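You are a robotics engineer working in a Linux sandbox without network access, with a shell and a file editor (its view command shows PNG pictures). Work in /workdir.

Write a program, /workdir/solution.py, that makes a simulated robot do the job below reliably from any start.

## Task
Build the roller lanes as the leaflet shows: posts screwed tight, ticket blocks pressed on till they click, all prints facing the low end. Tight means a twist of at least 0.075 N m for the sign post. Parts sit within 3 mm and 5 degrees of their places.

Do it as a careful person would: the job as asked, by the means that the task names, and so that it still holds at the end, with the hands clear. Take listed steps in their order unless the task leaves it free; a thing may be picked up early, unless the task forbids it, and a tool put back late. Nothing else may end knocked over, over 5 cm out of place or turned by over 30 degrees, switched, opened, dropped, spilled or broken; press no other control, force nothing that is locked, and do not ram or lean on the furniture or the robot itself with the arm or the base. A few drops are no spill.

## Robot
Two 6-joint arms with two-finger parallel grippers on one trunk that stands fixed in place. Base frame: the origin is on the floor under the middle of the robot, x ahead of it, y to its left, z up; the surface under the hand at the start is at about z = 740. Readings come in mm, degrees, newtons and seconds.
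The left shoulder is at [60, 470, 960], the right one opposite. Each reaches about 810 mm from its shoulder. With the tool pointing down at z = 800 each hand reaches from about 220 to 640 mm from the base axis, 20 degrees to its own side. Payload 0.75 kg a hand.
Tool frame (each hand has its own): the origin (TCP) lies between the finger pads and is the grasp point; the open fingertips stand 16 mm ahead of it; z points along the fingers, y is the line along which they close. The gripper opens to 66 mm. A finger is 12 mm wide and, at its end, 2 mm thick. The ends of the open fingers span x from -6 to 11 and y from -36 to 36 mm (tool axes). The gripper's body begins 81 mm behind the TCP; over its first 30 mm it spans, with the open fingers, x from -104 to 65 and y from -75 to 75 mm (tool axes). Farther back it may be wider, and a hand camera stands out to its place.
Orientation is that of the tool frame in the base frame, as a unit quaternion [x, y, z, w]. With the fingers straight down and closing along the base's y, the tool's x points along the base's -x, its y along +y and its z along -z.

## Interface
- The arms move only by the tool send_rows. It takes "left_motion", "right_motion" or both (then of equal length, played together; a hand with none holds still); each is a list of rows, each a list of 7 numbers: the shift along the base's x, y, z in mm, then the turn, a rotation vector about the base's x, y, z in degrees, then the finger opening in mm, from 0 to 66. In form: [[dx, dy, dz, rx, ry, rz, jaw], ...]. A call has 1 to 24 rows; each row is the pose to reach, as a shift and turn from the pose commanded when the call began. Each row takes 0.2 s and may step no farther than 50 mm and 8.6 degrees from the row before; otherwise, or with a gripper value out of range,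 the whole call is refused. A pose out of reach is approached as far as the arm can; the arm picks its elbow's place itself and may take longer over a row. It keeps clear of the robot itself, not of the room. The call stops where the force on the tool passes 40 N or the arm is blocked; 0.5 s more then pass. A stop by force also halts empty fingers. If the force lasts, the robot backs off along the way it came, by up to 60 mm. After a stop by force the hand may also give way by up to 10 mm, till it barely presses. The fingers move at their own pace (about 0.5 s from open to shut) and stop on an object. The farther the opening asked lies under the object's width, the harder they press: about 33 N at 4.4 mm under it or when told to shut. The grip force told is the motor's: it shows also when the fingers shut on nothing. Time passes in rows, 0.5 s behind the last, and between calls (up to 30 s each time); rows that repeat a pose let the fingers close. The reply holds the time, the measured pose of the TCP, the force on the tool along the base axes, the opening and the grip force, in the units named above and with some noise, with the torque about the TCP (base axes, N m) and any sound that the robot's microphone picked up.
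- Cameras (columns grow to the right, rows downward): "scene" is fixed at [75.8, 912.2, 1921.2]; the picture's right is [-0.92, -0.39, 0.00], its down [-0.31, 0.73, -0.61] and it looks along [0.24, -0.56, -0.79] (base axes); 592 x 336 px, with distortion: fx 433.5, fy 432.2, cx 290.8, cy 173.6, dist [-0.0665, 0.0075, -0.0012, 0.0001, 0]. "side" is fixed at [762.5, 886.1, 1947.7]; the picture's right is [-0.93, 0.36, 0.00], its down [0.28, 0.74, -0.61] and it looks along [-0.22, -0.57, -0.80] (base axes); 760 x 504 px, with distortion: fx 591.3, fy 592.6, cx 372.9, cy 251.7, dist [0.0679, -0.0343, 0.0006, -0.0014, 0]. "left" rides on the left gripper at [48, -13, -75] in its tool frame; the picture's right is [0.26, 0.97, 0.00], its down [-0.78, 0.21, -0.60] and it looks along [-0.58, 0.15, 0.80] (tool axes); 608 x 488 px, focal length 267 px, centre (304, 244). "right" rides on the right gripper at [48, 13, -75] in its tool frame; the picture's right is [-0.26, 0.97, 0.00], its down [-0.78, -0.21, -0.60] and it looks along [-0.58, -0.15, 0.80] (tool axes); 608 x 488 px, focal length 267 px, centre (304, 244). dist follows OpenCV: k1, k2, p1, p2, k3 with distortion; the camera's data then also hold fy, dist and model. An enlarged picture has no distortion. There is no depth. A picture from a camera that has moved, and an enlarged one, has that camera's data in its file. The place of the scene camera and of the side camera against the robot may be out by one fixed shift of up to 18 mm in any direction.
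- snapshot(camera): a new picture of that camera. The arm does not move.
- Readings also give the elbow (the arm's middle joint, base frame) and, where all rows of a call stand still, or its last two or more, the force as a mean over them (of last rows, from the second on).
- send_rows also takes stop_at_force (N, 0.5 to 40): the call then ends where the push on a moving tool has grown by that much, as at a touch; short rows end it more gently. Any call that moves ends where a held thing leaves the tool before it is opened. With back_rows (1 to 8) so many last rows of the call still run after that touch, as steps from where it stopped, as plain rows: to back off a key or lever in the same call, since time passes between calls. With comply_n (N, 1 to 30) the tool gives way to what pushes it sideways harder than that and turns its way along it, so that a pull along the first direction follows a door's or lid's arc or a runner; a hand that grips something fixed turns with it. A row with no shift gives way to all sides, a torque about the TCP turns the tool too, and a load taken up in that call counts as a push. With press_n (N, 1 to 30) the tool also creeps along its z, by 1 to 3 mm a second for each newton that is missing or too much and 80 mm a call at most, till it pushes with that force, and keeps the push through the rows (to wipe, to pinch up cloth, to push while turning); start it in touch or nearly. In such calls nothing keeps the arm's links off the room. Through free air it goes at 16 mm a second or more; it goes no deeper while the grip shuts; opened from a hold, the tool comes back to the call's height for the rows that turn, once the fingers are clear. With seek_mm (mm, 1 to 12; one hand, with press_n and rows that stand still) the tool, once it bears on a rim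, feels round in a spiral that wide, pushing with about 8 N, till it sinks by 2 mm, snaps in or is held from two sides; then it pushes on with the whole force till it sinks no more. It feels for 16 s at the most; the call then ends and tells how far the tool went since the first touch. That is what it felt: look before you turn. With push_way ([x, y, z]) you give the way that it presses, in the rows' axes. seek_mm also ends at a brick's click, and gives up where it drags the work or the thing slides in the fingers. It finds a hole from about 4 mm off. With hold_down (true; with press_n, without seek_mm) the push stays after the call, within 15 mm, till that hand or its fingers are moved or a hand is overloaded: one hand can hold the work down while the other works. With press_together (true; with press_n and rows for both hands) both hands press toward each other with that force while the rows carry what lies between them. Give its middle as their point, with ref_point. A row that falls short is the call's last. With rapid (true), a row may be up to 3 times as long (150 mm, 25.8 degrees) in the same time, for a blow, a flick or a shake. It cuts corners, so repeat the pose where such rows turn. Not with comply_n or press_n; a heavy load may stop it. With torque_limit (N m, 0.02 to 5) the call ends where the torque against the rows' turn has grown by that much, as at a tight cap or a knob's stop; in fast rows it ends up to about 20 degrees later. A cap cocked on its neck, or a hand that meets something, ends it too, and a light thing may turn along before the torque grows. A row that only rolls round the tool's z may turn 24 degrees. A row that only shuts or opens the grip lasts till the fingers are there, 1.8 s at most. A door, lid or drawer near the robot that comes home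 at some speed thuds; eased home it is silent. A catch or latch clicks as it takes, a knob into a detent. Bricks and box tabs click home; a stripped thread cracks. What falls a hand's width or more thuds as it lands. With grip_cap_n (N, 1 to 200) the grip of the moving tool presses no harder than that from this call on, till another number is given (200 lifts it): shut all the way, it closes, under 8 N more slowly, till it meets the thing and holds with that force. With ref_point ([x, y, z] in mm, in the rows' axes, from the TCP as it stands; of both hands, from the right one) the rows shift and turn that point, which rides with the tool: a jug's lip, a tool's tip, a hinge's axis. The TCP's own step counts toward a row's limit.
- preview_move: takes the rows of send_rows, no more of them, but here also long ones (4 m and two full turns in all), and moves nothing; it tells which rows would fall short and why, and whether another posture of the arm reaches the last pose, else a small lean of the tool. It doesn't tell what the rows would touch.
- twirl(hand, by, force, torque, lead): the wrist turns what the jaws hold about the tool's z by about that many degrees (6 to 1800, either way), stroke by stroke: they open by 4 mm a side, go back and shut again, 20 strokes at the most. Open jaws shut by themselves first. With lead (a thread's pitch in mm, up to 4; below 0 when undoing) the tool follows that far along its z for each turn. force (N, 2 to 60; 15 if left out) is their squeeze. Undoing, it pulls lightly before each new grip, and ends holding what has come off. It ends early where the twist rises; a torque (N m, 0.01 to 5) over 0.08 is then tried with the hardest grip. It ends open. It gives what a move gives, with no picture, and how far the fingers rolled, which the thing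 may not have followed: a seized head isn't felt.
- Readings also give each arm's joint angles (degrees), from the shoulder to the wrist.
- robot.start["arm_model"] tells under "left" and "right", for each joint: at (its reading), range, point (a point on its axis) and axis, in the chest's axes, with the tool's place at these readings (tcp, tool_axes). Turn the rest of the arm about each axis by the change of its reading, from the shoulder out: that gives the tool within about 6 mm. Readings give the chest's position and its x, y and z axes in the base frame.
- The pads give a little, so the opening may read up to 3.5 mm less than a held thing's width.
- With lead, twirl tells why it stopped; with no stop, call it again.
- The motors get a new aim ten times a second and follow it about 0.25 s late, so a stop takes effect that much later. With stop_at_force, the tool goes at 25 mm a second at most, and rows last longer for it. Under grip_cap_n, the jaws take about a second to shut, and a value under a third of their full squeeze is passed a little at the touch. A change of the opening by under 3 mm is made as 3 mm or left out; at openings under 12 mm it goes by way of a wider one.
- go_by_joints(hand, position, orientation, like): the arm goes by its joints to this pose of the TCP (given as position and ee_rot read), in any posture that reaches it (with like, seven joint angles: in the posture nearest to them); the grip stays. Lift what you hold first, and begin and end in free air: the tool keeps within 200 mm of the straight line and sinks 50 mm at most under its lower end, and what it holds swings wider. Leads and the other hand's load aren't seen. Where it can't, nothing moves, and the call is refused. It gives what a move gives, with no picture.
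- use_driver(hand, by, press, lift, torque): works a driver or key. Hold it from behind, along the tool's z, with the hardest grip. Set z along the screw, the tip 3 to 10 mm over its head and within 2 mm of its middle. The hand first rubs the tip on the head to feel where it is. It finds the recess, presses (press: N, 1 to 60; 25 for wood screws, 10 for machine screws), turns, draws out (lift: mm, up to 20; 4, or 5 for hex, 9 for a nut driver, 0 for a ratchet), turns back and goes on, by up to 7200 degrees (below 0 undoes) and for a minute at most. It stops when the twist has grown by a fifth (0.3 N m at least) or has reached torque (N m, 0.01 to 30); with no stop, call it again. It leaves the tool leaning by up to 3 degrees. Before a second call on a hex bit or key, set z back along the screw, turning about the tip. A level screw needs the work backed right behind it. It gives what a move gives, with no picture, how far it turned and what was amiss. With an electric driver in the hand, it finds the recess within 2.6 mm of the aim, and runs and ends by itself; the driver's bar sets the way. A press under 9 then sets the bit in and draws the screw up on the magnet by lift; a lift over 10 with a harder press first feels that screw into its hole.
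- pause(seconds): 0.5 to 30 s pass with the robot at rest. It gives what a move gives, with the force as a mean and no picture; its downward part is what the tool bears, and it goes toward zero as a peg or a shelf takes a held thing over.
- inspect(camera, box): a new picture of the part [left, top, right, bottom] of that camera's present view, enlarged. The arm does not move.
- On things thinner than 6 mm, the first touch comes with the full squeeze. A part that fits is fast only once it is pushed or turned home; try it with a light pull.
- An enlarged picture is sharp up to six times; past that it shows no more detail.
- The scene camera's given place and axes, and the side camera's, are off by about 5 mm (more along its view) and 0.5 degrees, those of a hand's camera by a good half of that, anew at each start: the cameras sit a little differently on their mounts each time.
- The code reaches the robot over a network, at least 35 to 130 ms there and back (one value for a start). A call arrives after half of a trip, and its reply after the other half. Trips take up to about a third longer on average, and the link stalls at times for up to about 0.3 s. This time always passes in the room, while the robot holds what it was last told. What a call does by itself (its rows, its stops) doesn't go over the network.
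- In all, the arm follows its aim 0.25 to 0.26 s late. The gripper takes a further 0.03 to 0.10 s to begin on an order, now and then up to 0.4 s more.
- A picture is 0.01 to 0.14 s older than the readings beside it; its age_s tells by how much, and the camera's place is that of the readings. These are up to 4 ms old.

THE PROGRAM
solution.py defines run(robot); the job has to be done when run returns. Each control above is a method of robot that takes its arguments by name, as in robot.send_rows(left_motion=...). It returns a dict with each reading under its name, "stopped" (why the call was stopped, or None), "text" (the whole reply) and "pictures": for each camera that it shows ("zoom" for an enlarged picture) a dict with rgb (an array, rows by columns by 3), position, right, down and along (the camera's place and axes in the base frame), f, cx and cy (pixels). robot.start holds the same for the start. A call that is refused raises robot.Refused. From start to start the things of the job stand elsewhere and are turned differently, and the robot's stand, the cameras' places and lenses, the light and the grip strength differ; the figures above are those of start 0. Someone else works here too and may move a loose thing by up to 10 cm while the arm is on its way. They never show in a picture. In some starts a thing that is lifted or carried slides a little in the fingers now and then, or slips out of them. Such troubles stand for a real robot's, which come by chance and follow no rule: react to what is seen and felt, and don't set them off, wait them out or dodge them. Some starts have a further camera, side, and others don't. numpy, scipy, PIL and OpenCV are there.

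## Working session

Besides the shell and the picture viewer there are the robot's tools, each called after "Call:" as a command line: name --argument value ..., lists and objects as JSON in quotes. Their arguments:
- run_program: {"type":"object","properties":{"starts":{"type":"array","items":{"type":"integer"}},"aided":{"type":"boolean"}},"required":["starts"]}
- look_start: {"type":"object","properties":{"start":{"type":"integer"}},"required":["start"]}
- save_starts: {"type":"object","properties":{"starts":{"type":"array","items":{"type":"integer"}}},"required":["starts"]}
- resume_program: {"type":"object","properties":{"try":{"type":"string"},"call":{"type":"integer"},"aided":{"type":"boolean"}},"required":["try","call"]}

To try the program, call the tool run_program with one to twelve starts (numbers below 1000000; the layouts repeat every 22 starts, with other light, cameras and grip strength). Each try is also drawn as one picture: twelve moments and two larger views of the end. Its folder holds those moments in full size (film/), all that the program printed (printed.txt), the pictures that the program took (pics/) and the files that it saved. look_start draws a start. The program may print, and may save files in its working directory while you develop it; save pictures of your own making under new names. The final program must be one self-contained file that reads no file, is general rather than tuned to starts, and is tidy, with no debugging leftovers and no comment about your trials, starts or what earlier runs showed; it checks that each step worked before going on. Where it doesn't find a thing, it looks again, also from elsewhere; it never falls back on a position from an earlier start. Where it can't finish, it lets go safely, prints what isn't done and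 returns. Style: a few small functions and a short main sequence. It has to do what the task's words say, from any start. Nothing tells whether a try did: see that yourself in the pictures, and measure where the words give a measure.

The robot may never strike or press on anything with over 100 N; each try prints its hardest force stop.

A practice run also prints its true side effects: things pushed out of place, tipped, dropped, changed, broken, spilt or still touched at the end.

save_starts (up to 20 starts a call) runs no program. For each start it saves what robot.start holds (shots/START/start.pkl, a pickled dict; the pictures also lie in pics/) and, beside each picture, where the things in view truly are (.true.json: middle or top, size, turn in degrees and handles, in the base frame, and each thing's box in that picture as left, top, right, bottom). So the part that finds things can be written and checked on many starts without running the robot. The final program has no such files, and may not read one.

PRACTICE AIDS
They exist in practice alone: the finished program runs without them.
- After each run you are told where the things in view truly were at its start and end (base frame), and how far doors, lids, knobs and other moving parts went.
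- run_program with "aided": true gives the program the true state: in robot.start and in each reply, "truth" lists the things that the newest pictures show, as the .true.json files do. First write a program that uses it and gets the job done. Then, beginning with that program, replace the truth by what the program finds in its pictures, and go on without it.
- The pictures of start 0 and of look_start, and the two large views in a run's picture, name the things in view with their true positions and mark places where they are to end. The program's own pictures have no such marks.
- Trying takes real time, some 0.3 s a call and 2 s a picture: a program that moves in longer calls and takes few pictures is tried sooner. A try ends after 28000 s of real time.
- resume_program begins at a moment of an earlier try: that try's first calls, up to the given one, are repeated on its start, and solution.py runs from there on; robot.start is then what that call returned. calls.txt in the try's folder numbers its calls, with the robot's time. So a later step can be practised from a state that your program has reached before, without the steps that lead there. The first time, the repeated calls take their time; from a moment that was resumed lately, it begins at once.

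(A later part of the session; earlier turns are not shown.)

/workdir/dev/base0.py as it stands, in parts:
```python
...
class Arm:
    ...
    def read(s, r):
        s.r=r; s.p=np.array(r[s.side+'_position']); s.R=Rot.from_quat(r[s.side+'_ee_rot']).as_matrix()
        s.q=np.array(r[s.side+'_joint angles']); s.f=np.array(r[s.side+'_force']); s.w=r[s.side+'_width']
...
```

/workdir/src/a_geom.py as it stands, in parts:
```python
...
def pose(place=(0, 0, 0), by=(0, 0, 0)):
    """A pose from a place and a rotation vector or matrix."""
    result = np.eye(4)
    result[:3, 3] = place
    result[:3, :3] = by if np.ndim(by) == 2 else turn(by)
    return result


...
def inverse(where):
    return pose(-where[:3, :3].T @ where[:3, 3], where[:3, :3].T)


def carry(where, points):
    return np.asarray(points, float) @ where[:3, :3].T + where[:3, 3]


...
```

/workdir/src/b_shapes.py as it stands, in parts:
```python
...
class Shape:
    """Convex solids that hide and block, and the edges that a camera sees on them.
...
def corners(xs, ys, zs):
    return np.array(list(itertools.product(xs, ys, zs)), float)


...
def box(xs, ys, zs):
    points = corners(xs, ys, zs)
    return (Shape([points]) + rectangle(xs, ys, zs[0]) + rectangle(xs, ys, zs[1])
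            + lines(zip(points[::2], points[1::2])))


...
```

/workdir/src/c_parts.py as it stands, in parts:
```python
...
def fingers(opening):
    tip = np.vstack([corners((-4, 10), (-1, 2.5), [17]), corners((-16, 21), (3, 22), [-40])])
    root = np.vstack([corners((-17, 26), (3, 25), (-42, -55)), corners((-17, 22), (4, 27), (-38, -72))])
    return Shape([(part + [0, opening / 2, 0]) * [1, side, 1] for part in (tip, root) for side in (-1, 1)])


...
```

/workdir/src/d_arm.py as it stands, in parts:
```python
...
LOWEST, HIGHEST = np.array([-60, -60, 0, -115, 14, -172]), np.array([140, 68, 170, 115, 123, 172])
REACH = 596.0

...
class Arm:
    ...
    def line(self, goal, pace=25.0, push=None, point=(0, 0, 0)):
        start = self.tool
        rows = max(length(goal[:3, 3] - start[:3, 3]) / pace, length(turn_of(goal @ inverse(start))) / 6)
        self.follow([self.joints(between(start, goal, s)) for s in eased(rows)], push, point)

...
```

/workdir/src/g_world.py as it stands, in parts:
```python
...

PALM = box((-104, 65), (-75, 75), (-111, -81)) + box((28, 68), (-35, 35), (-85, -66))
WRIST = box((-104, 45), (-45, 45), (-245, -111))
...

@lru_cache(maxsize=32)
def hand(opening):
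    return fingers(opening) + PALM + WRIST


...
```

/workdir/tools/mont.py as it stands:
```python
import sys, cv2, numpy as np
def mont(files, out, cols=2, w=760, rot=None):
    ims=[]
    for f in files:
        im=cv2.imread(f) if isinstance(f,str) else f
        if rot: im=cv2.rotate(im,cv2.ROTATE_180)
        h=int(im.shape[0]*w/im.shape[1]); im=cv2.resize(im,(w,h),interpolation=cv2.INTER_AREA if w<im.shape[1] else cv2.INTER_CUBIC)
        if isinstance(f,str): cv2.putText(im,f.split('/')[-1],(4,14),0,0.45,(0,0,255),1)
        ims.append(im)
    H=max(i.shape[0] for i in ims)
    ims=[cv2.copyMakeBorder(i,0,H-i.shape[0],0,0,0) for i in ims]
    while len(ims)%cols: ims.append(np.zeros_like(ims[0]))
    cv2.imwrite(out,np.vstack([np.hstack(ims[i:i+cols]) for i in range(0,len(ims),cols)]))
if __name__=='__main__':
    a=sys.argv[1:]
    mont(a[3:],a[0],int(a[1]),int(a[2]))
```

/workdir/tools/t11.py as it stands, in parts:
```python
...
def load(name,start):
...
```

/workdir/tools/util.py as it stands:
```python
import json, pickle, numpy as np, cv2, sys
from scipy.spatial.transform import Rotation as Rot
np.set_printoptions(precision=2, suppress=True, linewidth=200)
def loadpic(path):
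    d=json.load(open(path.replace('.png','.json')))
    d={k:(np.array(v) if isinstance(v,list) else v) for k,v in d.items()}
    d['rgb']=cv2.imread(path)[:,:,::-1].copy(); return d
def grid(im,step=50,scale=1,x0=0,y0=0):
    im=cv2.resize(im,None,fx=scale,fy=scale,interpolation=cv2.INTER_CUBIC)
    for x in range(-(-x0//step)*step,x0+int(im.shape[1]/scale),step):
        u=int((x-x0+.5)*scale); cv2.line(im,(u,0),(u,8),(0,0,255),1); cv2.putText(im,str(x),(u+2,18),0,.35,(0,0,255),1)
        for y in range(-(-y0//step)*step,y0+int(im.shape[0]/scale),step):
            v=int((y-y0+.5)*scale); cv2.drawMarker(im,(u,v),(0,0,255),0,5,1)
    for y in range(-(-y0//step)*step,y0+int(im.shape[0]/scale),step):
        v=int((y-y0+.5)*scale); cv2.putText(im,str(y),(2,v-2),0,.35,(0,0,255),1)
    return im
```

```bash
cd /workdir && cat src/k_skills.py dev/common.py dev/e13.py; cat bak/j_skills_old.py | sed -n '/def stroke_for/,$p'
```

```text
# ---------------------------------------------------------------- handling

BETWEEN = (152, 70, 456, 314)


def withdraw(arm):
    arm.line(backed(arm.tool, 20), pace=6)
    arm.line(raised(arm, arm.tool, 50))


def close_on(arm, tool, opening, width, name):
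    """Moves in along the fingers and shuts them on something of a known width."""
    arm.grip(opening)
    arm.line(backed(tool, 16), pace=15)
    arm.approach(backed(tool, 12), within=0.8, tries=4, way=tool[:3, 2])
    arm.line(tool, pace=5, push=0 * UP)
    say("  at grip", arm.miss(tool))
    if length(arm.miss(tool)) > 6:
        raise Trouble("something is in the way to the %s" % name)
    arm.grip(0)
    state(arm, "  shut")
    if not -4 < arm.width - width < 2.5:
        raise Trouble("the fingers missed the %s" % name)


def pick(bench, thing, grip):
    """Looks at a part, takes it and lifts it."""
    arm, kind, relief = grip.arm, thing.kind, bench.relief()
    hovers = (raised(arm, backed(askew(kind, thing.place, grip.k, grip.nudge), 55), up) for up in range(0, 200, 15))
    bench.park(bench.other(arm))
    arm.grip(66)
    bench.go(arm, next(tool for tool in hovers if relief.admits(tool, 66, 8)))
    if thing.fixture:
        place = sight_fixture(bench, [snap(arm)], thing.fixture) @ thing.local
    else:
        place = thing.local = sight_part([snap(arm)], thing, bench.hiders(thing.middle, thing))
    close_on(arm, askew(kind, place, grip.k, grip.nudge), grip.opening, kind.widths[grip.k], kind.name)
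    rise = kind.entry + 12 if thing.fixture else 12
    thing.local, thing.fixture = inverse(kind.grips[grip.k]) if grip.nudge.any() else inverse(arm.tool) @ place, arm
    arm.line(raised(arm, arm.tool, min(rise, 24)), pace=4)
    state(arm, "  lifted")
    arm.line(raised(arm, arm.tool, 40))
    if grip.nudge.any():
        sight_held([snap(arm)], thing)


def hand_over(bench, thing, offer, k, taker):
    giver, kind = thing.fixture, thing.kind
    bench.park(taker)
    bench.go(giver, offer)
    taker.grip(66)
    bench.go(taker, backed(thing.place @ kind.grips[k], 55))
    place = sight_part([snap(taker)], thing, [(hand(round(giver.width)), giver.tool)], (4, 4, 4, 3, 3, 3))
    close_on(taker, place @ kind.grips[k], kind.opening(k), kind.widths[k], kind.name)
    thing.local, thing.fixture = inverse(taker.tool) @ place, taker
    giver.grip(min(giver.width + 16, 66))
    giver.line(backed(giver.tool, 60), pace=10)
    state(taker, "  has it")
    bench.park(giver)


def best_place(arm, thing, places, relief):
    """Of some places for a held part, the one that suits the hand best, and its cost."""
    tools = places @ inverse(thing.local)
    costs = strain(arm, tools, thing.kind.entry + 15)
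    free = ((places[n], costs[n]) for n, in cheapest(costs) if relief.admits(tools[n], min(round(arm.width) + 10, 66), -1))
    return next(free, (None, np.inf))


def sink(arm, tool, point, push):
    """Goes down to a pose in short steps and pushes; gives how far above it the part has stopped."""
    arm.line(tool, pace=3, push=0 * UP)
    arm.press(-push * UP, point)
    return -arm.miss(tool, point)[2]


def insert(bench, thing, seat):
    """Carries a held part over its seat on the deck, lowers it in and lets go."""
    arm, kind, deck = thing.fixture, thing.kind, bench.one("deck")
    bench.go(arm, raised(arm, deck.place @ seat @ inverse(thing.local), kind.entry + 25))
    for attempt in range(5):
        views = [snap(arm, BETWEEN), snap(arm)]
        sight_held(views, thing)
        place = sight_fixture(bench, views[::-1], deck, [(thing.shape, thing.place)]) @ seat
        tool, point = place @ inverse(thing.local), thing.local[:3, 3]
        arm.line(shifted(tool, (kind.entry + 14) * UP))
        arm.approach(shifted(tool, (kind.entry + 3) * UP), point)
        say("  over", arm.miss(tool, point), turn_of(tool @ inverse(arm.tool)))
        left = sink(arm, shifted(tool, (kind.entry - 6) * UP), point, 3) + kind.entry - 6
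        say("  entered", left, arm.miss(tool, point), arm.force)
        if left < kind.entry - 3.5:
            if kind.name != "post":
                left = sink(arm, tool, point, 8)
            state(arm, "  sunk %.1f %s" % (left, arm.miss(tool, point)))
            if left < 2.5 or kind.name in ("post", "yellow block", "orange block"):
                break
        show([snap(arm)], [])
        arm.relax()
        arm.line(shifted(tool, (kind.entry + 12) * UP), pace=5)
    else:
        raise Trouble("the %s doesn't go in" % kind.name)
    thing.local, thing.fixture = seat, deck
    let_go(arm)


def let_go(arm):
    arm.relax()
    arm.grip(min(round(arm.width) + 13, 66))
    withdraw(arm)


def spare_places(bench, thing, arm, avoid):
    """Poses in which a part may be laid on the table, near an arm and well away from all else."""
    taken = (heights(bench.lying(thing), bench.ground) > TABLE) | (bench.table == 0) | (avoid > 0)
    room = CELL * cv2.distanceTransform(np.uint8(~taken), cv2.DIST_L2, 5)
    spots = GRID[::10, ::10][room[::10, ::10] > length(thing.shape.cloud - thing.kind.middle).max() + 20]
    spots = spots[np.argsort(abs(length((spots - arm.shoulder)[:, :2]) - 400) + length((spots - thing.middle)[:, :2]) / 4)]
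    return np.array([flat(*spot[:2], TABLE, yaw) for spot in spots[:30] for yaw in (0, 30, -30, 150, 180, 210)])


def put_aside(bench, thing, rest, avoid):
    """Lays a held part on a free spot of the table, the same side up as in a pose."""
    arm, middle = thing.fixture, carry(rest, thing.kind.middle)
    rest = inverse(flat(*middle[:2], carry(rest, thing.shape.cloud)[:, 2].min(), yaw_of(rest))) @ rest
    place, _ = best_place(arm, thing, spare_places(bench, thing, arm, avoid) @ rest, bench.relief())
    if place is None:
        raise Trouble("no room to lay the %s down" % thing.kind.name)
    tool = place @ inverse(thing.local)
    bench.go(arm, raised(arm, tool, 35))
    arm.line(shifted(tool, 8 * UP), pace=10)
    say("  laid", sink(arm, shifted(tool, -3 * UP), thing.local[:3, 3], 2))
    thing.local, thing.fixture = level(thing.place @ inverse(rest), TABLE) @ rest, None
    let_go(arm)


def choose(bench, things, sets):
    """The part that is easiest to bring to a place, and its first grip."""
    ways, best = [sets], (2 * DEAR, None, None)
    for _ in range(2):
        ways.append([Relay(arm, onward) for arm, onward in zip(bench.arms, ways[-1][::-1])])
    for nudged, hops, enough in ((0, 0, 1.2), (0, 1, 3.5), (1, 0, 4), (1, 1, 6), (0, 2, 9), (1, 2, 12)):
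        for thing, onward in itertools.product(things, ways[hops]):
            if best[0] > enough:
                cost, grip = plan(Takes(onward.arm, thing, bench.relief(thing), nudged), onward, best[0])
                best = (cost, thing, grip) if grip else best
    if not best[1]:
        raise Trouble("the %s is out of reach" % things[0].kind.name)
    say("plan", best[1].kind.name, best[1].middle, "%.1f" % best[0], best[2].arm.side, best[2].nudge, step_of(best[1].kind.grips[best[2].k]))
    return best[1:]


def install(bench, name, seat):
    """Brings a part of a kind into a seat on the deck, by way of the other hand if need be."""
    kind, deck, relief = KINDS[name], bench.one("deck"), bench.relief()
    places = deck.place @ seat @ kind.same
    sets = [Sets(arm, kind, places, relief) for arm in bench.arms]
    things = [thing for thing in bench.all(name) if thing.fixture is not deck]
    thing = next((thing for thing in things if thing.fixture in bench.arms), None)
    if not thing:
        for unread in (thing for thing in things if not thing.examined):
            examine(bench, unread)
        thing, grip = choose(bench, things, sets)
        pick(bench, thing, grip)
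    for _ in range(3):
        arm = thing.fixture
        place, cost = best_place(arm, thing, places, relief)
        own, other = sets[::arm.sign]
        for onward in (other, Relay(other.arm, own)):
            passed = meeting(arm, thing.local, arm.width, onward) if cost > 3 else (np.inf,)
            if passed[0] + 2 < cost:
                break
        else:
            break
        say("hand over", cost, passed[0], step_of(passed[1]), step_of(kind.grips[passed[2]]))
        hand_over(bench, thing, *passed[1:], other.arm)
    if place is None:
        raise Trouble("the %s can't be set down in this grip" % name)
    say("insert", arm.side, "%.1f" % cost)
    insert(bench, thing, inverse(deck.place) @ place)
    return thing
import pickle, time, os, traceback
np.set_printoptions(precision=2, suppress=True, linewidth=200)
LOG=[]
out=open('out.txt','w')
CALLS=[0]; T0=time.time()
def say(*a): print(*a,file=out,flush=True)
def slim(r): return {a:b for a,b in r.items() if a not in('pictures','truth','arm_model')}
def state(A,tag=''):
    r=A.reply; say(tag,'F',A.force,'M',r[A.side+'_torque'],'w',A.width,r[A.side+'_grasp_force'],r['stopped'] or '',words(r))
def words(r):
    return ' | '.join(l for l in r['text'].split('\n') if not l.startswith(('left_','right_','chest','truth','clock','stopped: None','right joints allow','left joints allow')))[:400]
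SHOWN=[0]
def show(views,things,hiders=()):
    ims=[]
    for view in views:
        im=(255*(view.rgb[:,:,::-1]/255.)**.75).astype(np.uint8)
        for shape,where in things:
            P,D=view.samples(shape,where,hiders,6)
            for u in view.pixels(carry(inverse(view.camera)@where,P)): cv2.circle(im,(int(u[0]*16),int(u[1]*16)),12,(0,0,255),-1,cv2.LINE_AA,4)
        ims.append(cv2.resize(im,(im.shape[1]*488//im.shape[0],488)))
    SHOWN[0]+=1; cv2.imwrite('s%03d.jpg'%SHOWN[0],np.hstack(ims)); say('    [s%03d]'%SHOWN[0])
_snap=snap
def snap(A,box=None,tag=''):
    v=_snap(A,box)
    LOG.append(dict(kind='pic',side=A.side,read=A.read.copy(),width=A.width,tag=tag,n=SHOWN[0]+1,pic=dict(rgb=v.rgb,f=v.focal,cx=v.centre[0]+.5,cy=v.centre[1]+.5,**dict(zip(('right','down','along','position'),(A.forward(A.read)@pose(A.mounts[-1][:3],A.mounts[-1][3:]))[:3].T))))); return v
START=os.getcwd().split('start')[-1]
class Spy:
    def __init__(s,robot): s.robot=robot; s.start=robot.start; s.Refused=robot.Refused; s.last=robot.start
    def __getattr__(s,name):
        def call(**k):
            CALLS[0]+=1; r=s.last=getattr(s.robot,name)(**k); w=words(r)
            if name=='send_rows' and w: say('    <%d>'%CALLS[0],w)
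            return r
        return call
def checkpoint(B,tag=''):
    robot=B.robot; say('== call',CALLS[0],'clock',robot.last['clock'],'real %.0f'%(time.time()-T0),tag); keep=[(A.reply,) for A in B.arms]
    B.robot=None
    for A in B.arms: A.robot=None; A.reply=None
    things=B.things; index=lambda f:None if f is None else f.side if isinstance(f,Arm) else things.index(f)
    d=dict(calls=CALLS[0],arms=[dict(A.__dict__) for A in B.arms],bench={k:v for k,v in B.__dict__.items() if k not in('arms','things')},things=[(t.kind.name,index(t.fixture),{k:v for k,v in t.__dict__.items() if k not in('kind','shape','fixture')}) for t in things])
    pickle.dump(d,open('/workdir/tmp/ck/%s_%.2f.pkl'%(START,robot.last['clock']),'wb')); pickle.dump(d,open('ck%04d.pkl'%CALLS[0],'wb'))
    B.robot=robot
    for A,(r,) in zip(B.arms,keep): A.robot=robot; A.reply=r
def restore(B,d):
    for A,own in zip(B.arms,d['arms']): A.__dict__.update({k:v for k,v in own.items() if k not in('robot','reply')})
    B.__dict__.update({k:v for k,v in d['bench'].items() if k!='robot'}); B.things=[Thing(KINDS[n],None) for n,_,_ in d['things']]
    for t,(_,f,own) in zip(B.things,d['things']): t.__dict__.update(own); t.fixture=None if f is None else B.arms[f=='right'] if isinstance(f,str) else B.things[f]
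    CALLS[0]=d['calls']
def setup(robot):
    B=Bench(robot); name='/workdir/tmp/ck/%s_%.2f.pkl'%(START,robot.start['clock'])
    if robot.start['clock']>0: restore(B,pickle.load(open(name,'rb'))); return B
    for A in B.arms: snap(A); A.swing(pointing((280,A.sign*470,1060),0))
    views=overview(B); learn_arms(B,views); take_stock(B,views); checkpoint(B,'stock')
    return B
_take=Arm.take
def take(self,reply):
    _take(self,reply)
    if hasattr(self,'aim'): LOG.append(dict(kind='take',side=self.side,aim=self.aim.copy(),read=self.read.copy(),r=slim(reply),call=CALLS[0]))
Arm.take=take
def run(robot):
    try: main(Spy(robot))
    except Exception: say(traceback.format_exc()); print(traceback.format_exc()[-300:])
    finally: pickle.dump(LOG,open('log.pkl','wb'))
def main(robot):
    B=setup(robot)
    for t in B.things:
        if not t.fixture: say(t.kind.name,t.middle,round(yaw_of(t.place)),t.place[2,:3])
    install(B,'yellow block',flat(-48,-127,0)); checkpoint(B)
    install(B,'orange block',flat(48,-127,0)); checkpoint(B)
def stroke_for(arm, post, relief):
    """The tool poses of the best stroke that an arm can make round a post, clockwise, and their cost."""
    strokes = []
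    for tilt in range(-50, 51, 10):
        grip = pose((0, 0, 72), (180, 0, 0)) @ pose(by=(0, tilt, 0)) @ pose((-2.5, 0, -6))
        tools = post.place @ spins(-Z, 8) @ grip
        rolls = arm.joints(tools)[:, 5]
        good = [spare > 6 and relief.admits(tool, 30) for spare, tool in zip(arm.spare(tools), tools)]
        good = good & (abs(rolls - np.roll(rolls, 1)) < 30)
        for first in range(len(tools)):
            count = int(np.cumprod(np.roll(good, -first))[:22].sum())
            if count > 4:
                stroke = np.roll(tools, -first, axis=0)[:count]
                strokes.append((strain(arm, stroke).mean() + 20 / count, arm, stroke))
    return strokes


def screw(bench, post, turns):
    """Turns a post down its stud, stroke by stroke, till the fingers slip on it."""
    relief = bench.relief(post)
    strokes = [stroke for arm in bench.arms for stroke in stroke_for(arm, post, relief)]
    _, arm, stroke = min(strokes, key=lambda s: s[0])
    say("stroke", arm.side, len(stroke), angle(stroke[0, :3, 2], -UP))
    stroke, middle = inverse(bench.deck.place) @ stroke, len(stroke) // 2
    arm.grip(40)
    travel(arm, raised(arm, backed(bench.deck.place @ stroke[middle], 30), 45), bench.relief())
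    stroke = sight_fixture(bench, [snap(arm)], bench.deck) @ stroke
    path = arm.joints(stroke)
    arm.line(stroke[middle], pace=10)
    arm.grip(30)
    arm.follow(path[middle::-1])
    for _ in range(int(np.ceil(turns * 360 / 8 / (len(path) - 1)))):
        arm.settle(stroke[0], 1.5, tries=2)
        arm.grip(0)
        arm.follow([path[0], *path], push=-2 * UP)
        state(arm, "  stroke %s" % arm.miss(stroke[-1]))
        say("     ", [(t["centre"], t["yaw"], t["tilt"]) for t in arm.robot.snapshot(camera=arm.side)["truth"] if t["name"] in ("sign post", "lane deck") and t["centre"][1] > -300])
        arm.grip(30)
        arm.follow(path[::-1])
    withdraw(arm)
```

```bash
cd /workdir && cat tools/off.py; cat tools/sv.py | head -40; cat > tools/t39.py <<'EOF'
exec(open('/workdir/tools/off.py').read())
pics=pickle.load(open('runs/022_start0/hand.pkl','rb'))
ims=[]
for T,p in pics:
    im=cv2.resize((255*(p['rgb'][:,:,::-1]/255.)**.8).astype(np.uint8),None,fx=1,fy=1)
    C=pose(p['position'],np.column_stack([p[k] for k in('right','down','along')]))
    def px(P):
        s=carry(inverse(C)@T,P); return s[:,:2]/s[:,2:]*p['f']+[p['cx'],p['cy']]
    for a,b,_,_ in (PALM+WRIST).edges:
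        u=px(np.array([a,b])); cv2.line(im,tuple(u[0].astype(int)),tuple(u[1].astype(int)),(0,0,255),1,cv2.LINE_AA)
    u=px(np.zeros((1,3)))[0]; cv2.circle(im,tuple(u.astype(int)),3,(0,255,0),-1)
    print(im.shape, (inverse(T)@C)[:3,2].round(2))
    ims.append(cv2.resize(im,(350,350)))
while len(ims)%4: ims.append(np.zeros_like(ims[0]))
M=np.vstack([np.hstack(ims[i:i+4]) for i in range(0,len(ims),4)])
cv2.imwrite('tmp/m.jpg',M)
EOF
python3 tools/t39.py
```

```text
"""offline helpers: load src, fake arms"""
import sys,pickle,glob,json,time
sys.path.insert(0,'/workdir/tools')
for f in sorted(glob.glob('/workdir/src/*.py')): exec(compile(open(f).read(),f,'exec'),globals())
from util import loadpic, grid
from mont import mont
say=show=state=lambda *a:None
np.set_printoptions(precision=2, suppress=True, linewidth=200)
class FakeRobot:
    def __init__(s,start): s.start=pickle.load(open(f'/workdir/shots/{start}/start.pkl','rb'))
def arms_for(start):
    r=FakeRobot(start); return {s:Arm(r,s) for s in ('left','right')}
def view_of(A,e):
    a=A[e['side']]; a.read=e['read']; a.width=e['width']; return View(a,e['pic'])
def draw(view,things,scale=2,im=None,col=(0,0,255),hiders=(),gamma=1.0):
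    if im is None: im=cv2.resize((255*(view.rgb[:,:,::-1]/255.)**gamma).astype(np.uint8),None,fx=scale,fy=scale,interpolation=cv2.INTER_CUBIC)
    for shape,where in things:
        P,D=view.samples(shape,where,hiders,4/scale*1.5)
        for u in view.pixels(carry(inverse(view.camera)@where,P)): cv2.circle(im,(int((u[0]+.5)*scale*16-8),int((u[1]+.5)*scale*16-8)),10,col,-1,cv2.LINE_AA,4)
    return im
def ray(view,uv):
    c=view.camera; return c[:3,3],unit(c[:3,:3]@np.r_[(np.array(uv,float)-view.centre)/view.focal,1])
def meet(rays):
    M=[np.eye(3)-np.outer(d,d) for o,d in rays]; p=np.linalg.solve(sum(M),sum(m@o for m,(o,d) in zip(M,rays)))
    return p,[round(float(length(m@(p-o))),2) for m,(o,d) in zip(M,rays)]
def on_plane(r,where,axis,value):
    i=inverse(where); o=carry(i,r[0]); d=i[:3,:3]@r[1]; return o+d*(value-o[axis])/d[axis]
def load_run(run):
    run=glob.glob(f'/workdir/runs/{run:03d}_*')[0] if isinstance(run,int) else run
    start=int(run.split('start')[-1]); A=arms_for(start); c=pickle.load(open(f'/workdir/tmp/cal_{start}.pkl','rb'))
    for s,a in A.items(): a.offsets,a.mount_error,a.mounts=c[s]
    L=pickle.load(open(run+'/log.pkl','rb')); V={}
    for e in L:
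        if e['kind']=='pic': v=view_of(A,e); v.entry=e; V.setdefault(e['tag'],[]).append(v)
    return A,V,c['deck'],L
def rectify(view,where,axis,value,us,vs,k=6,gamma=.7,step=10):
    ax=[i for i in range(3) if i!=axis]; U,W=np.meshgrid(np.arange(us[0],us[1],1/k),np.arange(vs[1],vs[0],-1/k)); P=np.full(U.shape+(3,),float(value)); P[...,ax[0]]=U; P[...,ax[1]]=W
    im=cv2.remap((255*(view.rgb[:,:,::-1]/255.)**gamma).astype(np.uint8),view.pixels(carry(inverse(view.camera)@where,P)).astype(np.float32),None,cv2.INTER_CUBIC)
    for u in range(-400,400,step):
        for w in range(-400,400,step):
            p=(int((u-us[0])*k),int((vs[1]-w)*k)); cv2.drawMarker(im,p,(0,0,255),0,4,1)
        cv2.putText(im,str(u),(int((u-us[0])*k)-8,10),0,.35,(0,255,255),1); cv2.putText(im,str(u),(0,int((vs[1]-u)*k)+4),0,.35,(0,255,255),1)
    return im
def param_fit(views,build,p0,where,reaches=(8,6,4,3,2,2),sig=2.0,free=(3,3,3,.3,.3,2),wob=(.4,.4,.4,.1,.1,.1),hiders=()):
    names=list(p0); p=np.array([p0[n] for n in names],float); pf=p.copy(); n=len(p); x=np.zeros(6*(len(views)+1))
    mk=lambda p:build(**dict(zip(names,p)))
    for reach in reaches:
        S=mk(p); dE=[(mk(p+np.eye(n)[k]*.01).edges-S.edges)/.01 for k in range(n)]; rows=[]; res=[]; ws=[]
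        for i,v in enumerate(views):
            f=Fit.__new__(Fit); f.place=stepped(stepped(where,x[:6]),x[6*i+6:6*i+12]); m=f.match(v,S,hiders,reach)
            if m is None: continue
            miss,slope,plain=f.misses(*m); P=m[1]; a,b=S.edges[:,0],S.edges[:,1]; d=b-a
            t=(((P[:,None]-a)*d).sum(2)/np.maximum((d*d).sum(1),1e-9)).clip(0,1); k=length(P[:,None]-a-t[...,None]*d).argmin(1); t=t[np.arange(len(P)),k][:,None]
            J=np.zeros((len(P),n+len(x)))
            for j in range(n): J[:,j]=((dE[j][k,0]*(1-t)+dE[j][k,1]*t)*slope[:,:3]).sum(1)
            J[:,n:n+6]=slope; J[:,n+6*i+6:n+6*i+12]=slope; rows.append(J); res.append(miss); ws.append(plain)
        J=np.vstack(rows); r=np.concatenate(res); w0=np.concatenate(ws); W=1/np.r_[np.full(n,sig),free,np.tile(wob,len(views))]**2; d=np.zeros(J.shape[1]); cur=np.r_[p-pf,x]
        for it in range(6):
            w=w0/(1+((r-J@d)/(.3*reach))**2)**2; H=J.T*w@J+np.diag(W); d=np.linalg.solve(H,J.T*w@r-W*cur)
        p=p+d[:n]; x=x+d[n:]
    sd=np.sqrt(np.diag(np.linalg.inv(H)))
    print(' '.join('%s=%.2f(%.2f)'%t for t in zip(names,p,sd))); where=stepped(where,x[:6]); print(' pose',where[:3,3],yaw_of(where),'share %.2f'%np.mean((abs(r-J@d)<1)&(w0>0)))
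    return mk(p),[stepped(where,x[6*i+6:6*i+12]) for i in range(len(views))]
from lay import *
def survey(s):
    run=glob.glob(f'/workdir/runs/02[01]_start{s}')[0]
    return load_run(run)
def topview(views,z=745,xs=(150,900),ys=(-750,750),k=1.0,med=True):
    gx,gy=np.meshgrid(np.arange(xs[1],xs[0],-k),np.arange(ys[1],ys[0],-k),indexing='ij'); P=np.stack([gx,gy,np.full(gx.shape,z)],-1)
    best=np.zeros(gx.shape); out=np.zeros(gx.shape+(3,),np.uint8)
    for v in views:
        c=carry(inverse(v.camera),P); ok=v.shows(c); im=cv2.remap(v.rgb,v.pixels(c).astype(np.float32),None,cv2.INTER_LINEAR)
        w=ok*(v.camera[2,3]-z)/length(c)**3; m=w>best; out[m]=im[m]; best=np.maximum(best,w)
    return out
if __name__=='__main__':
    s=int(sys.argv[1]); A,V,deck,L=survey(s)
    mont([v.rgb[:,:,::-1] for v in V['survey']],'/workdir/tmp/m.png',4,340)
    cv2.imwrite('/workdir/tmp/m2.png',topview(V['survey'],k=1.2)[:,:,::-1])
(505, 760, 3) [ 0.21 -0.56  0.8 ]
(335, 592, 3) [-0.24 -0.56  0.79]
(505, 760, 3) [0.57 0.21 0.79]
(335, 592, 3) [ 0.56 -0.24  0.79]
(505, 760, 3) [-0.56 -0.23  0.8 ]
(335, 592, 3) [-0.56  0.23  0.8 ]
(505, 760, 3) [ 0.55 -0.25  0.8 ]
(335, 592, 3) [ 0.22 -0.56  0.79]
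(505, 760, 3) [ 0.94  0.22 -0.26]
(335, 592, 3) [ 0.94 -0.23 -0.25]
(505, 760, 3) [-0.94 -0.22 -0.25]
(335, 592, 3) [-0.94  0.23 -0.25]
(505, 760, 3) [ 0.21 -0.94 -0.25]
(335, 592, 3) [-0.24 -0.94 -0.25]
(505, 760, 3) [-0.53 -0.84 -0.09]
(335, 592, 3) [-0.85 -0.52 -0.08]
(505, 760, 3) [-0.57 -0.81 -0.12]
(335, 592, 3) [-0.85 -0.52  0.07]
```

View /workdir/tmp/m.jpg

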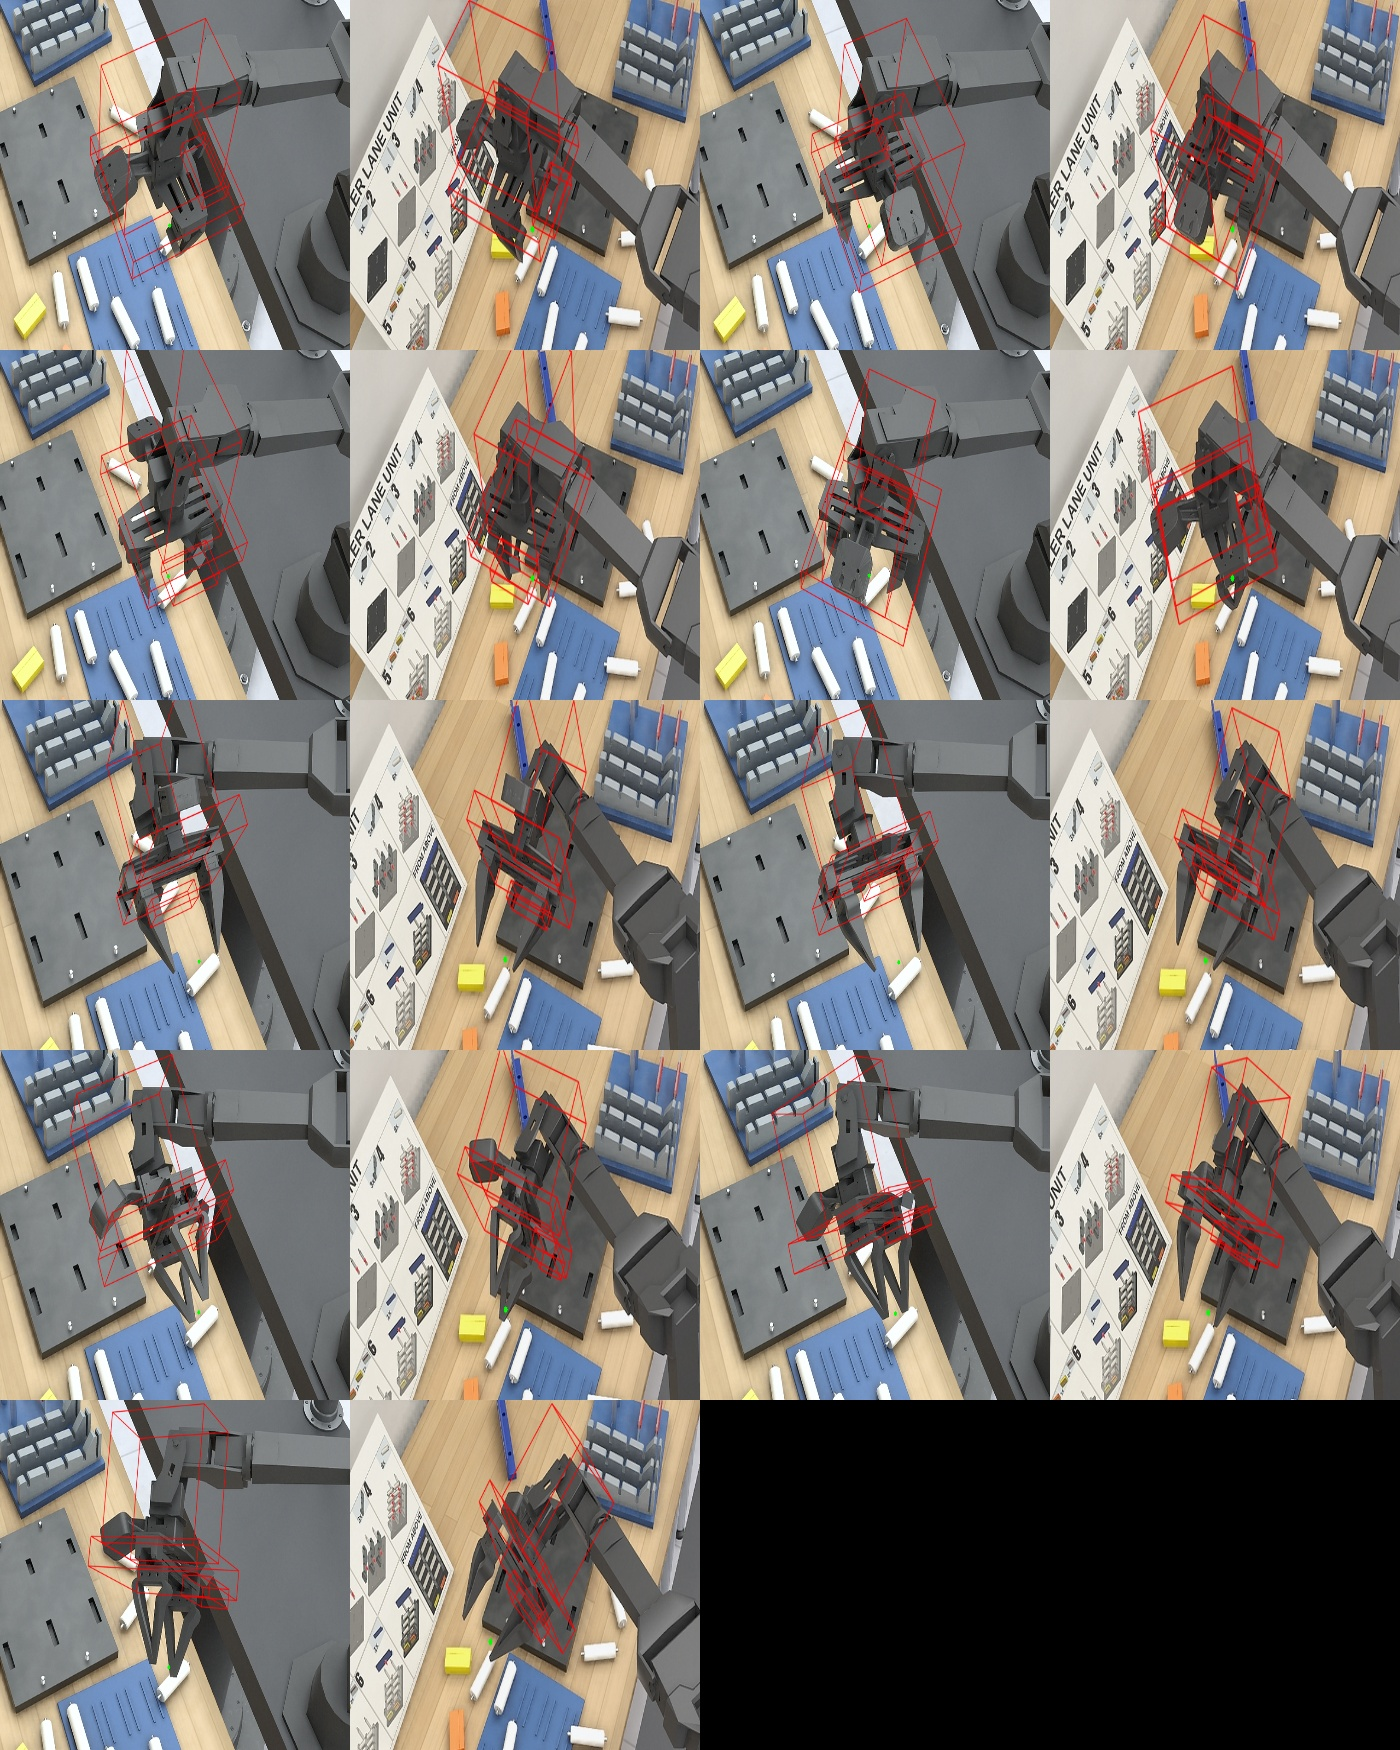

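```bash
cd /workdir && cat > tools/t39.py <<'EOF'
exec(open('/workdir/tools/off.py').read())
pics=pickle.load(open('runs/022_start0/hand.pkl','rb'))
ims=[]
NEW=box((-28,32),(-75,75),(-111,-78))+box((-104,-28),(-25,25),(-135,-81))+box((32,65),(-30,30),(-100,-66))+box((-40,35),(-35,35),(-235,-111))
for n in (8,10,12,13,14,0):
    T,p=pics[n]
    k=760/p['rgb'].shape[1]*1.2
    im=cv2.resize((255*(p['rgb'][:,:,::-1]/255.)**.6).astype(np.uint8),None,fx=k,fy=k,interpolation=cv2.INTER_CUBIC)
    C=pose(p['position'],np.column_stack([p[k] for k in('right','down','along')]))
    def px(P):
        s=carry(inverse(C)@T,P); return (s[:,:2]/s[:,2:]*p['f']+[p['cx'],p['cy']])*k
    for a,b,_,_ in NEW.edges:
        u=px(np.array([a,b])); cv2.line(im,tuple(u[0].astype(int)),tuple(u[1].astype(int)),(0,0,255),1,cv2.LINE_AA)
    for y in (-34,34):
        u=px(np.array([[3,y,16]]))[0]; cv2.circle(im,tuple(u.astype(int)),3,(0,255,0),-1)
    c=px(np.array([[0,0,-90.]]))[0]
    ims.append(cv2.getRectSubPix(im,(450,520),tuple(c)))
M=np.vstack([np.hstack(ims[i:i+3]) for i in range(0,len(ims),3)])
cv2.imwrite('tmp/m.jpg',M)
EOF
python3 tools/t39.py
```

```text
(no output)
```

View /workdir/tmp/m.jpg

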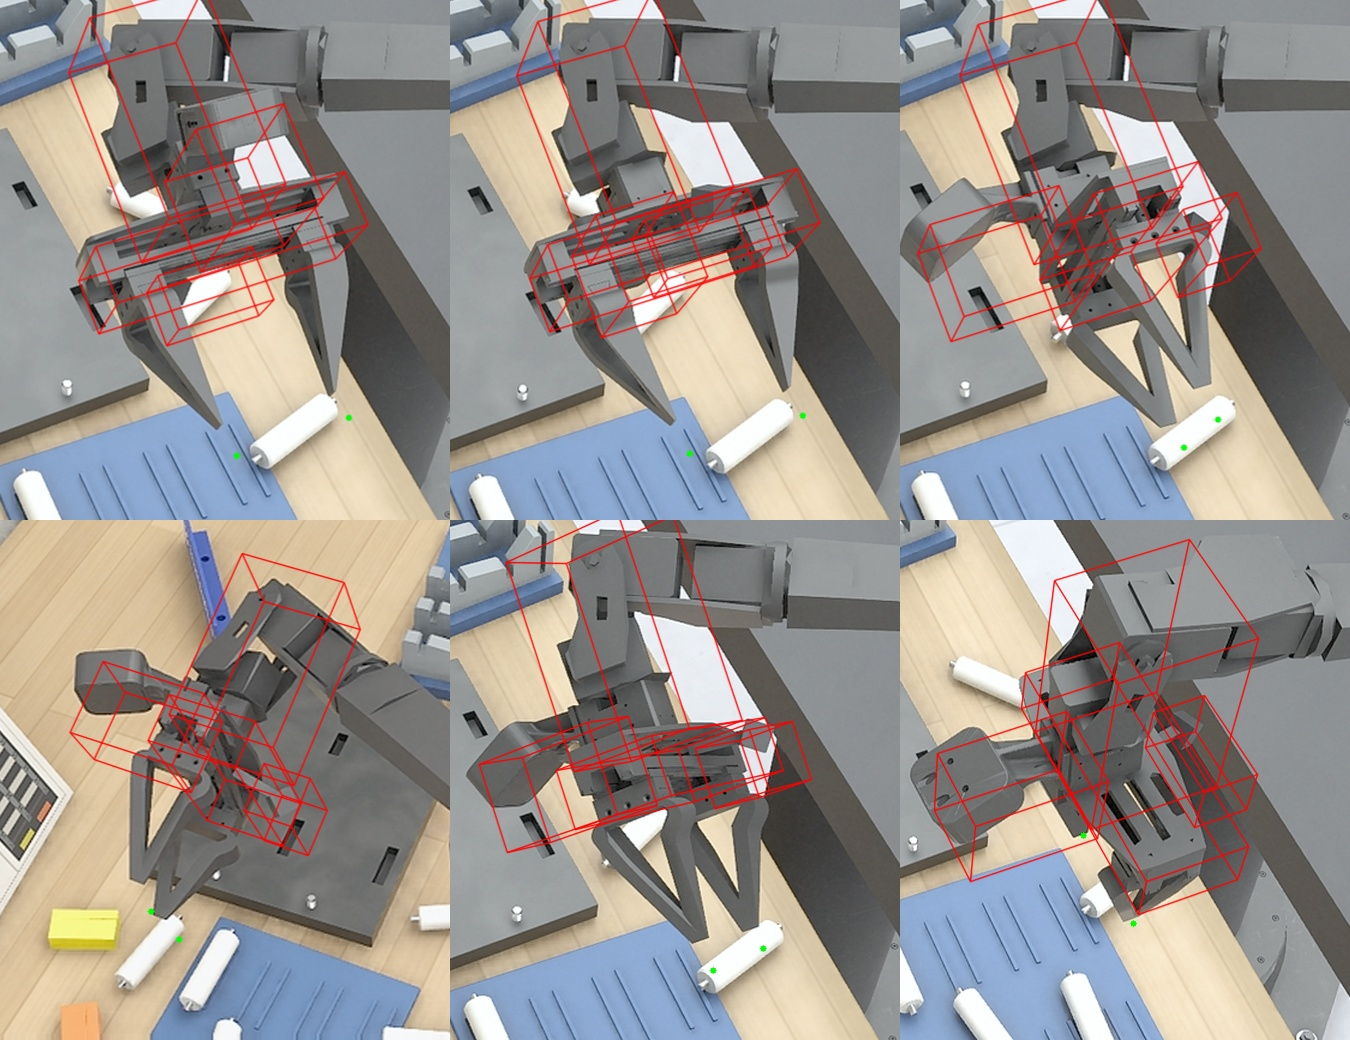

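```bash
cd /workdir && python3 - <<'EOF'
import re
p='src/g_world.py'; s=open(p).read()
a=s.index('PALM = box'); b=s.index('@lru_cache(maxsize=32)')
s=s[:a]+'''PALM_SPANS = [((-30, 30), (-75, 75), (-111, -78)), ((-28, 28), (-58, 58), (-78, -62)), ((-104, -30), (-25, 25), (-135, -81)),
              ((30, 66), (-32, 32), (-100, -64)), ((-42, 42), (-42, 42), (-235, -111))]
PALM = Shape([corners(*spans) for spans in PALM_SPANS])
PALM_POINTS = np.vstack([corners(*(np.linspace(a, b, (b - a) // 26 + 2) for a, b in spans)) for spans in PALM_SPANS])


'''+s[b:]
s=s.replace('fingers(opening) + PALM + WRIST','fingers(opening) + PALM')
open(p,'w').write(s)
p='src/d_arm.py'; s=open(p).read(); s=s.replace('REACH = 596.0','REACH = 603.0'); open(p,'w').write(s)
EOF
cat tools/t36.py; cat tools/t24.py | head -40; ./build.sh dev/common.py dev/e13.py
```

```text
from t24 import *
import off
def trial(B,log):
    deck=B.one('deck'); order=lambda n:sorted([s for m,s in SEATS if m==n],key=lambda s:-(deck.place@s)[0,3])
    for name in dict(SEATS):
      for seat in order(name):
        kind=KINDS[name]; rel=B.relief(); places=deck.place@seat@kind.same; sets=[Sets(a,kind,places,rel) for a in B.arms]
        things=[t for t in B.all(name) if t.fixture is not deck]
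        try:
            t,g=choose(B,things,sets); own=sets[g.arm.side=='right']; c=own.cost(g.k); tk=strain(g.arm,askew(kind,t.place,g.k,g.nudge)[None],10)[0]
            txt='%s%s%.0f%s'%(name[:2],g.arm.side[0].upper(),tk,'n%d,%d'%tuple(abs(g.nudge)) if g.nudge.any() else '')
            if c>4:
                m=meeting(g.arm,inverse(kind.grips[g.k]),kind.widths[g.k],sets[g.arm.side=='left']); 
                if m[0]+2<c: txt+='>'; c=sets[g.arm.side=='left'].cost(m[2])
            log.append(txt+'/%.0f'%c)
        except Trouble: t=things[0]; log.append(name[:2].upper()+'!!')
        t.local,t.fixture=seat,deck
if __name__=='__main__':
  for s in map(int,sys.argv[1:]):
    B=world(s); B.ground=pickle.load(open(f'/workdir/tmp/world_{s}.pkl','rb'))['floor']; t0=time.time(); log=[]; trial(B,log)
    print(s,' '.join(log),'%.0fs'%(time.time()-t0),flush=True)
from lay import *
say=lambda *a:None
STOCK=[('rail',flat(x,0,0)) for x in (0,50,100)]+[('post',flat(x,40,0)) for x in (160,215)]+[('stop',flat(185,y,-12)) for y in (-35,-85)]
def world(s):
    B=Bench(FakeRobot(s)); T=truths(s); g=lambda n:[t for t in T if t['name']==n]; W=pickle.load(open(f'/workdir/tmp/world_{s}.pkl','rb')); B.table=W['table']
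    d=g('lane deck')[0]; B.deck=Thing(KINDS['deck'],flat(*d['centre'][:2],DECK_TOP,d['yaw'])); off=B.deck.place[:3,3]-W['things'][0][1][:3,3]; off[2]=0
    r=max(g('side rail'),key=lambda t:t['centre'][1]); B.holder=H=Thing(KINDS['holder'],flat(*r['centre'][:2],756,r['yaw']))
    B.things=[B.deck,H]+[Thing(KINDS[a],b,H) for a,b in STOCK]
    h=g('header sign')[0]; B.things.append(Thing(KINDS['header'],flat(*h['centre'][:2],740,h['yaw'])@flat(0,2,0)))
    B.things+=[Thing(KINDS['roller'],flat(*t['centre'],t['yaw'])) for t in g('roller')]
    for n,p in W['things']:
        if n=='mat': B.things.append(Thing(KINDS[n],level(shifted(p,off),740)))
        if 'block' in n:
            m=carry(p,(0,0,16))+off; B.things.append(Thing(KINDS[n],flat(*m[:2],749,yaw_of(p))@pose(by=(90,0,0))@pose((0,0,-16)) if abs(p[2,1])>.8 else flat(*m[:2],740,yaw_of(p))))
    return B
SEATS=[('post',flat(x,126,0)) for x in LANES]+[('rail',flat(x,0,0)) for x in RAIL_LINES]+[('roller',flat(x,*a)) for a in AXLES for x in LANES]+[('yellow block',flat(-48,-127,0)),('orange block',flat(48,-127,0))]+[('stop',flat(x,-94,5)) for x in LANES]+[('header',flat(0,126,100))]
if __name__=='__main__':
  for s in map(int,sys.argv[1:]):
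    B=world(s); row=[]; t0=time.time()
    for name,seat in SEATS:
        t=[t for t in B.things if t.kind.name==name and t.fixture is not B.deck][0]; rel=B.relief(t)
        takes=[Takes(a,t,rel) for a in B.arms]; sets=[Sets(a,t.kind,B.deck.place@seat@t.kind.same,rel) for a in B.arms]
        tk=min([next((k.costs[i] for i in cheapest(k.costs) if k.grip(*i)),99) for k in takes]); st=min([min([p.cost(k) for k in p.good[:60]],default=99) for p in sets])
        row.append('%s%s/%s'%(name[:2],'%.0f'%tk if tk<99 else 'X','%.0f'%st if st<99 else 'X'))
        t.local,t.fixture=seat,B.deck
    print(s,np.rint(B.deck.place[:2,3]),round(yaw_of(B.deck.place)),' '.join(row),flush=True)
```

Call:
run_program --starts '[4]'

```text
start 4: the program ran to its end; ended at 92 s after 73 calls; force stops 0; side effects: none; picture: runs/023_start4/film.png
truly, at the start (base frame, mm): lane deck middle [403.0, 80.0, 756.0], turned -88.0 degrees; side rail middle [430.0, -131.0, 778.0], turned -82.0 degrees; side rail middle [437.0, -181.0, 778.0], turned -82.0 degrees; side rail middle [443.0, -231.0, 778.0], turned -82.0 degrees; roller middle [273.0, 265.0, 751.0], turned 97.0 degrees; roller middle [386.0, 461.0, 757.0], turned -88.0 degrees; roller middle [298.0, 499.0, 755.0], turned 36.0 degrees; roller middle [614.0, 309.0, 751.0], turned 95.0 degrees; roller middle [337.0, 335.0, 757.0], turned -88.0 degrees; roller middle [389.0, 337.0, 757.0], turned -88.0 degrees; roller middle [505.0, 227.0, 751.0], turned -179.0 degrees; roller middle [434.0, 605.0, 751.0], turned -134.0 degrees; front stop middle [371.0, -326.0, 774.0], turned -82.0 degrees; front stop middle [420.0, -320.0, 774.0], turned -82.0 degrees; header sign middle [695.0, -75.0, 765.0], turned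 17.0 degrees; sign post middle [491.0, -285.0, 815.0], turned -82.0 degrees
truly, at the end (base frame, mm): lane deck middle [403.0, 80.0, 756.0], turned -88.0 degrees; side rail middle [430.0, -131.0, 778.0], turned -82.0 degrees; side rail middle [437.0, -181.0, 778.0], turned -82.0 degrees; side rail middle [443.0, -231.0, 778.0], turned -82.0 degrees; roller middle [273.0, 265.0, 751.0], turned 97.0 degrees; roller middle [386.0, 461.0, 757.0], turned -88.0 degrees; roller middle [298.0, 499.0, 755.0], turned 36.0 degrees; roller middle [614.0, 309.0, 751.0], turned 95.0 degrees; roller middle [337.0, 335.0, 757.0], turned -88.0 degrees; roller middle [389.0, 337.0, 757.0], turned -88.0 degrees; roller middle [505.0, 227.0, 751.0], turned -179.0 degrees; roller middle [434.0, 605.0, 751.0], turned -134.0 degrees; front stop middle [371.0, -326.0, 774.0], turned -82.0 degrees; front stop middle [420.0, -320.0, 774.0], turned -82.0 degrees; header sign middle [695.0, -75.0, 765.0], turned 17.0 degrees; sign post middle [491.0, -285.0, 815.0], turned -82.0 degrees
line 1192, in find_fixture
    places = locate(views, kind, bench.whole(fixture), 1, free, heights([]), ())
  File "solution.py", line 875, in locate
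    for flip in (0, 180) * (cover > 0.3):
                ~~~~~~~~~^~~~~~~~~~~~~~~
TypeError: can't multiply sequence by non-int of type 'numpy.bool'
```

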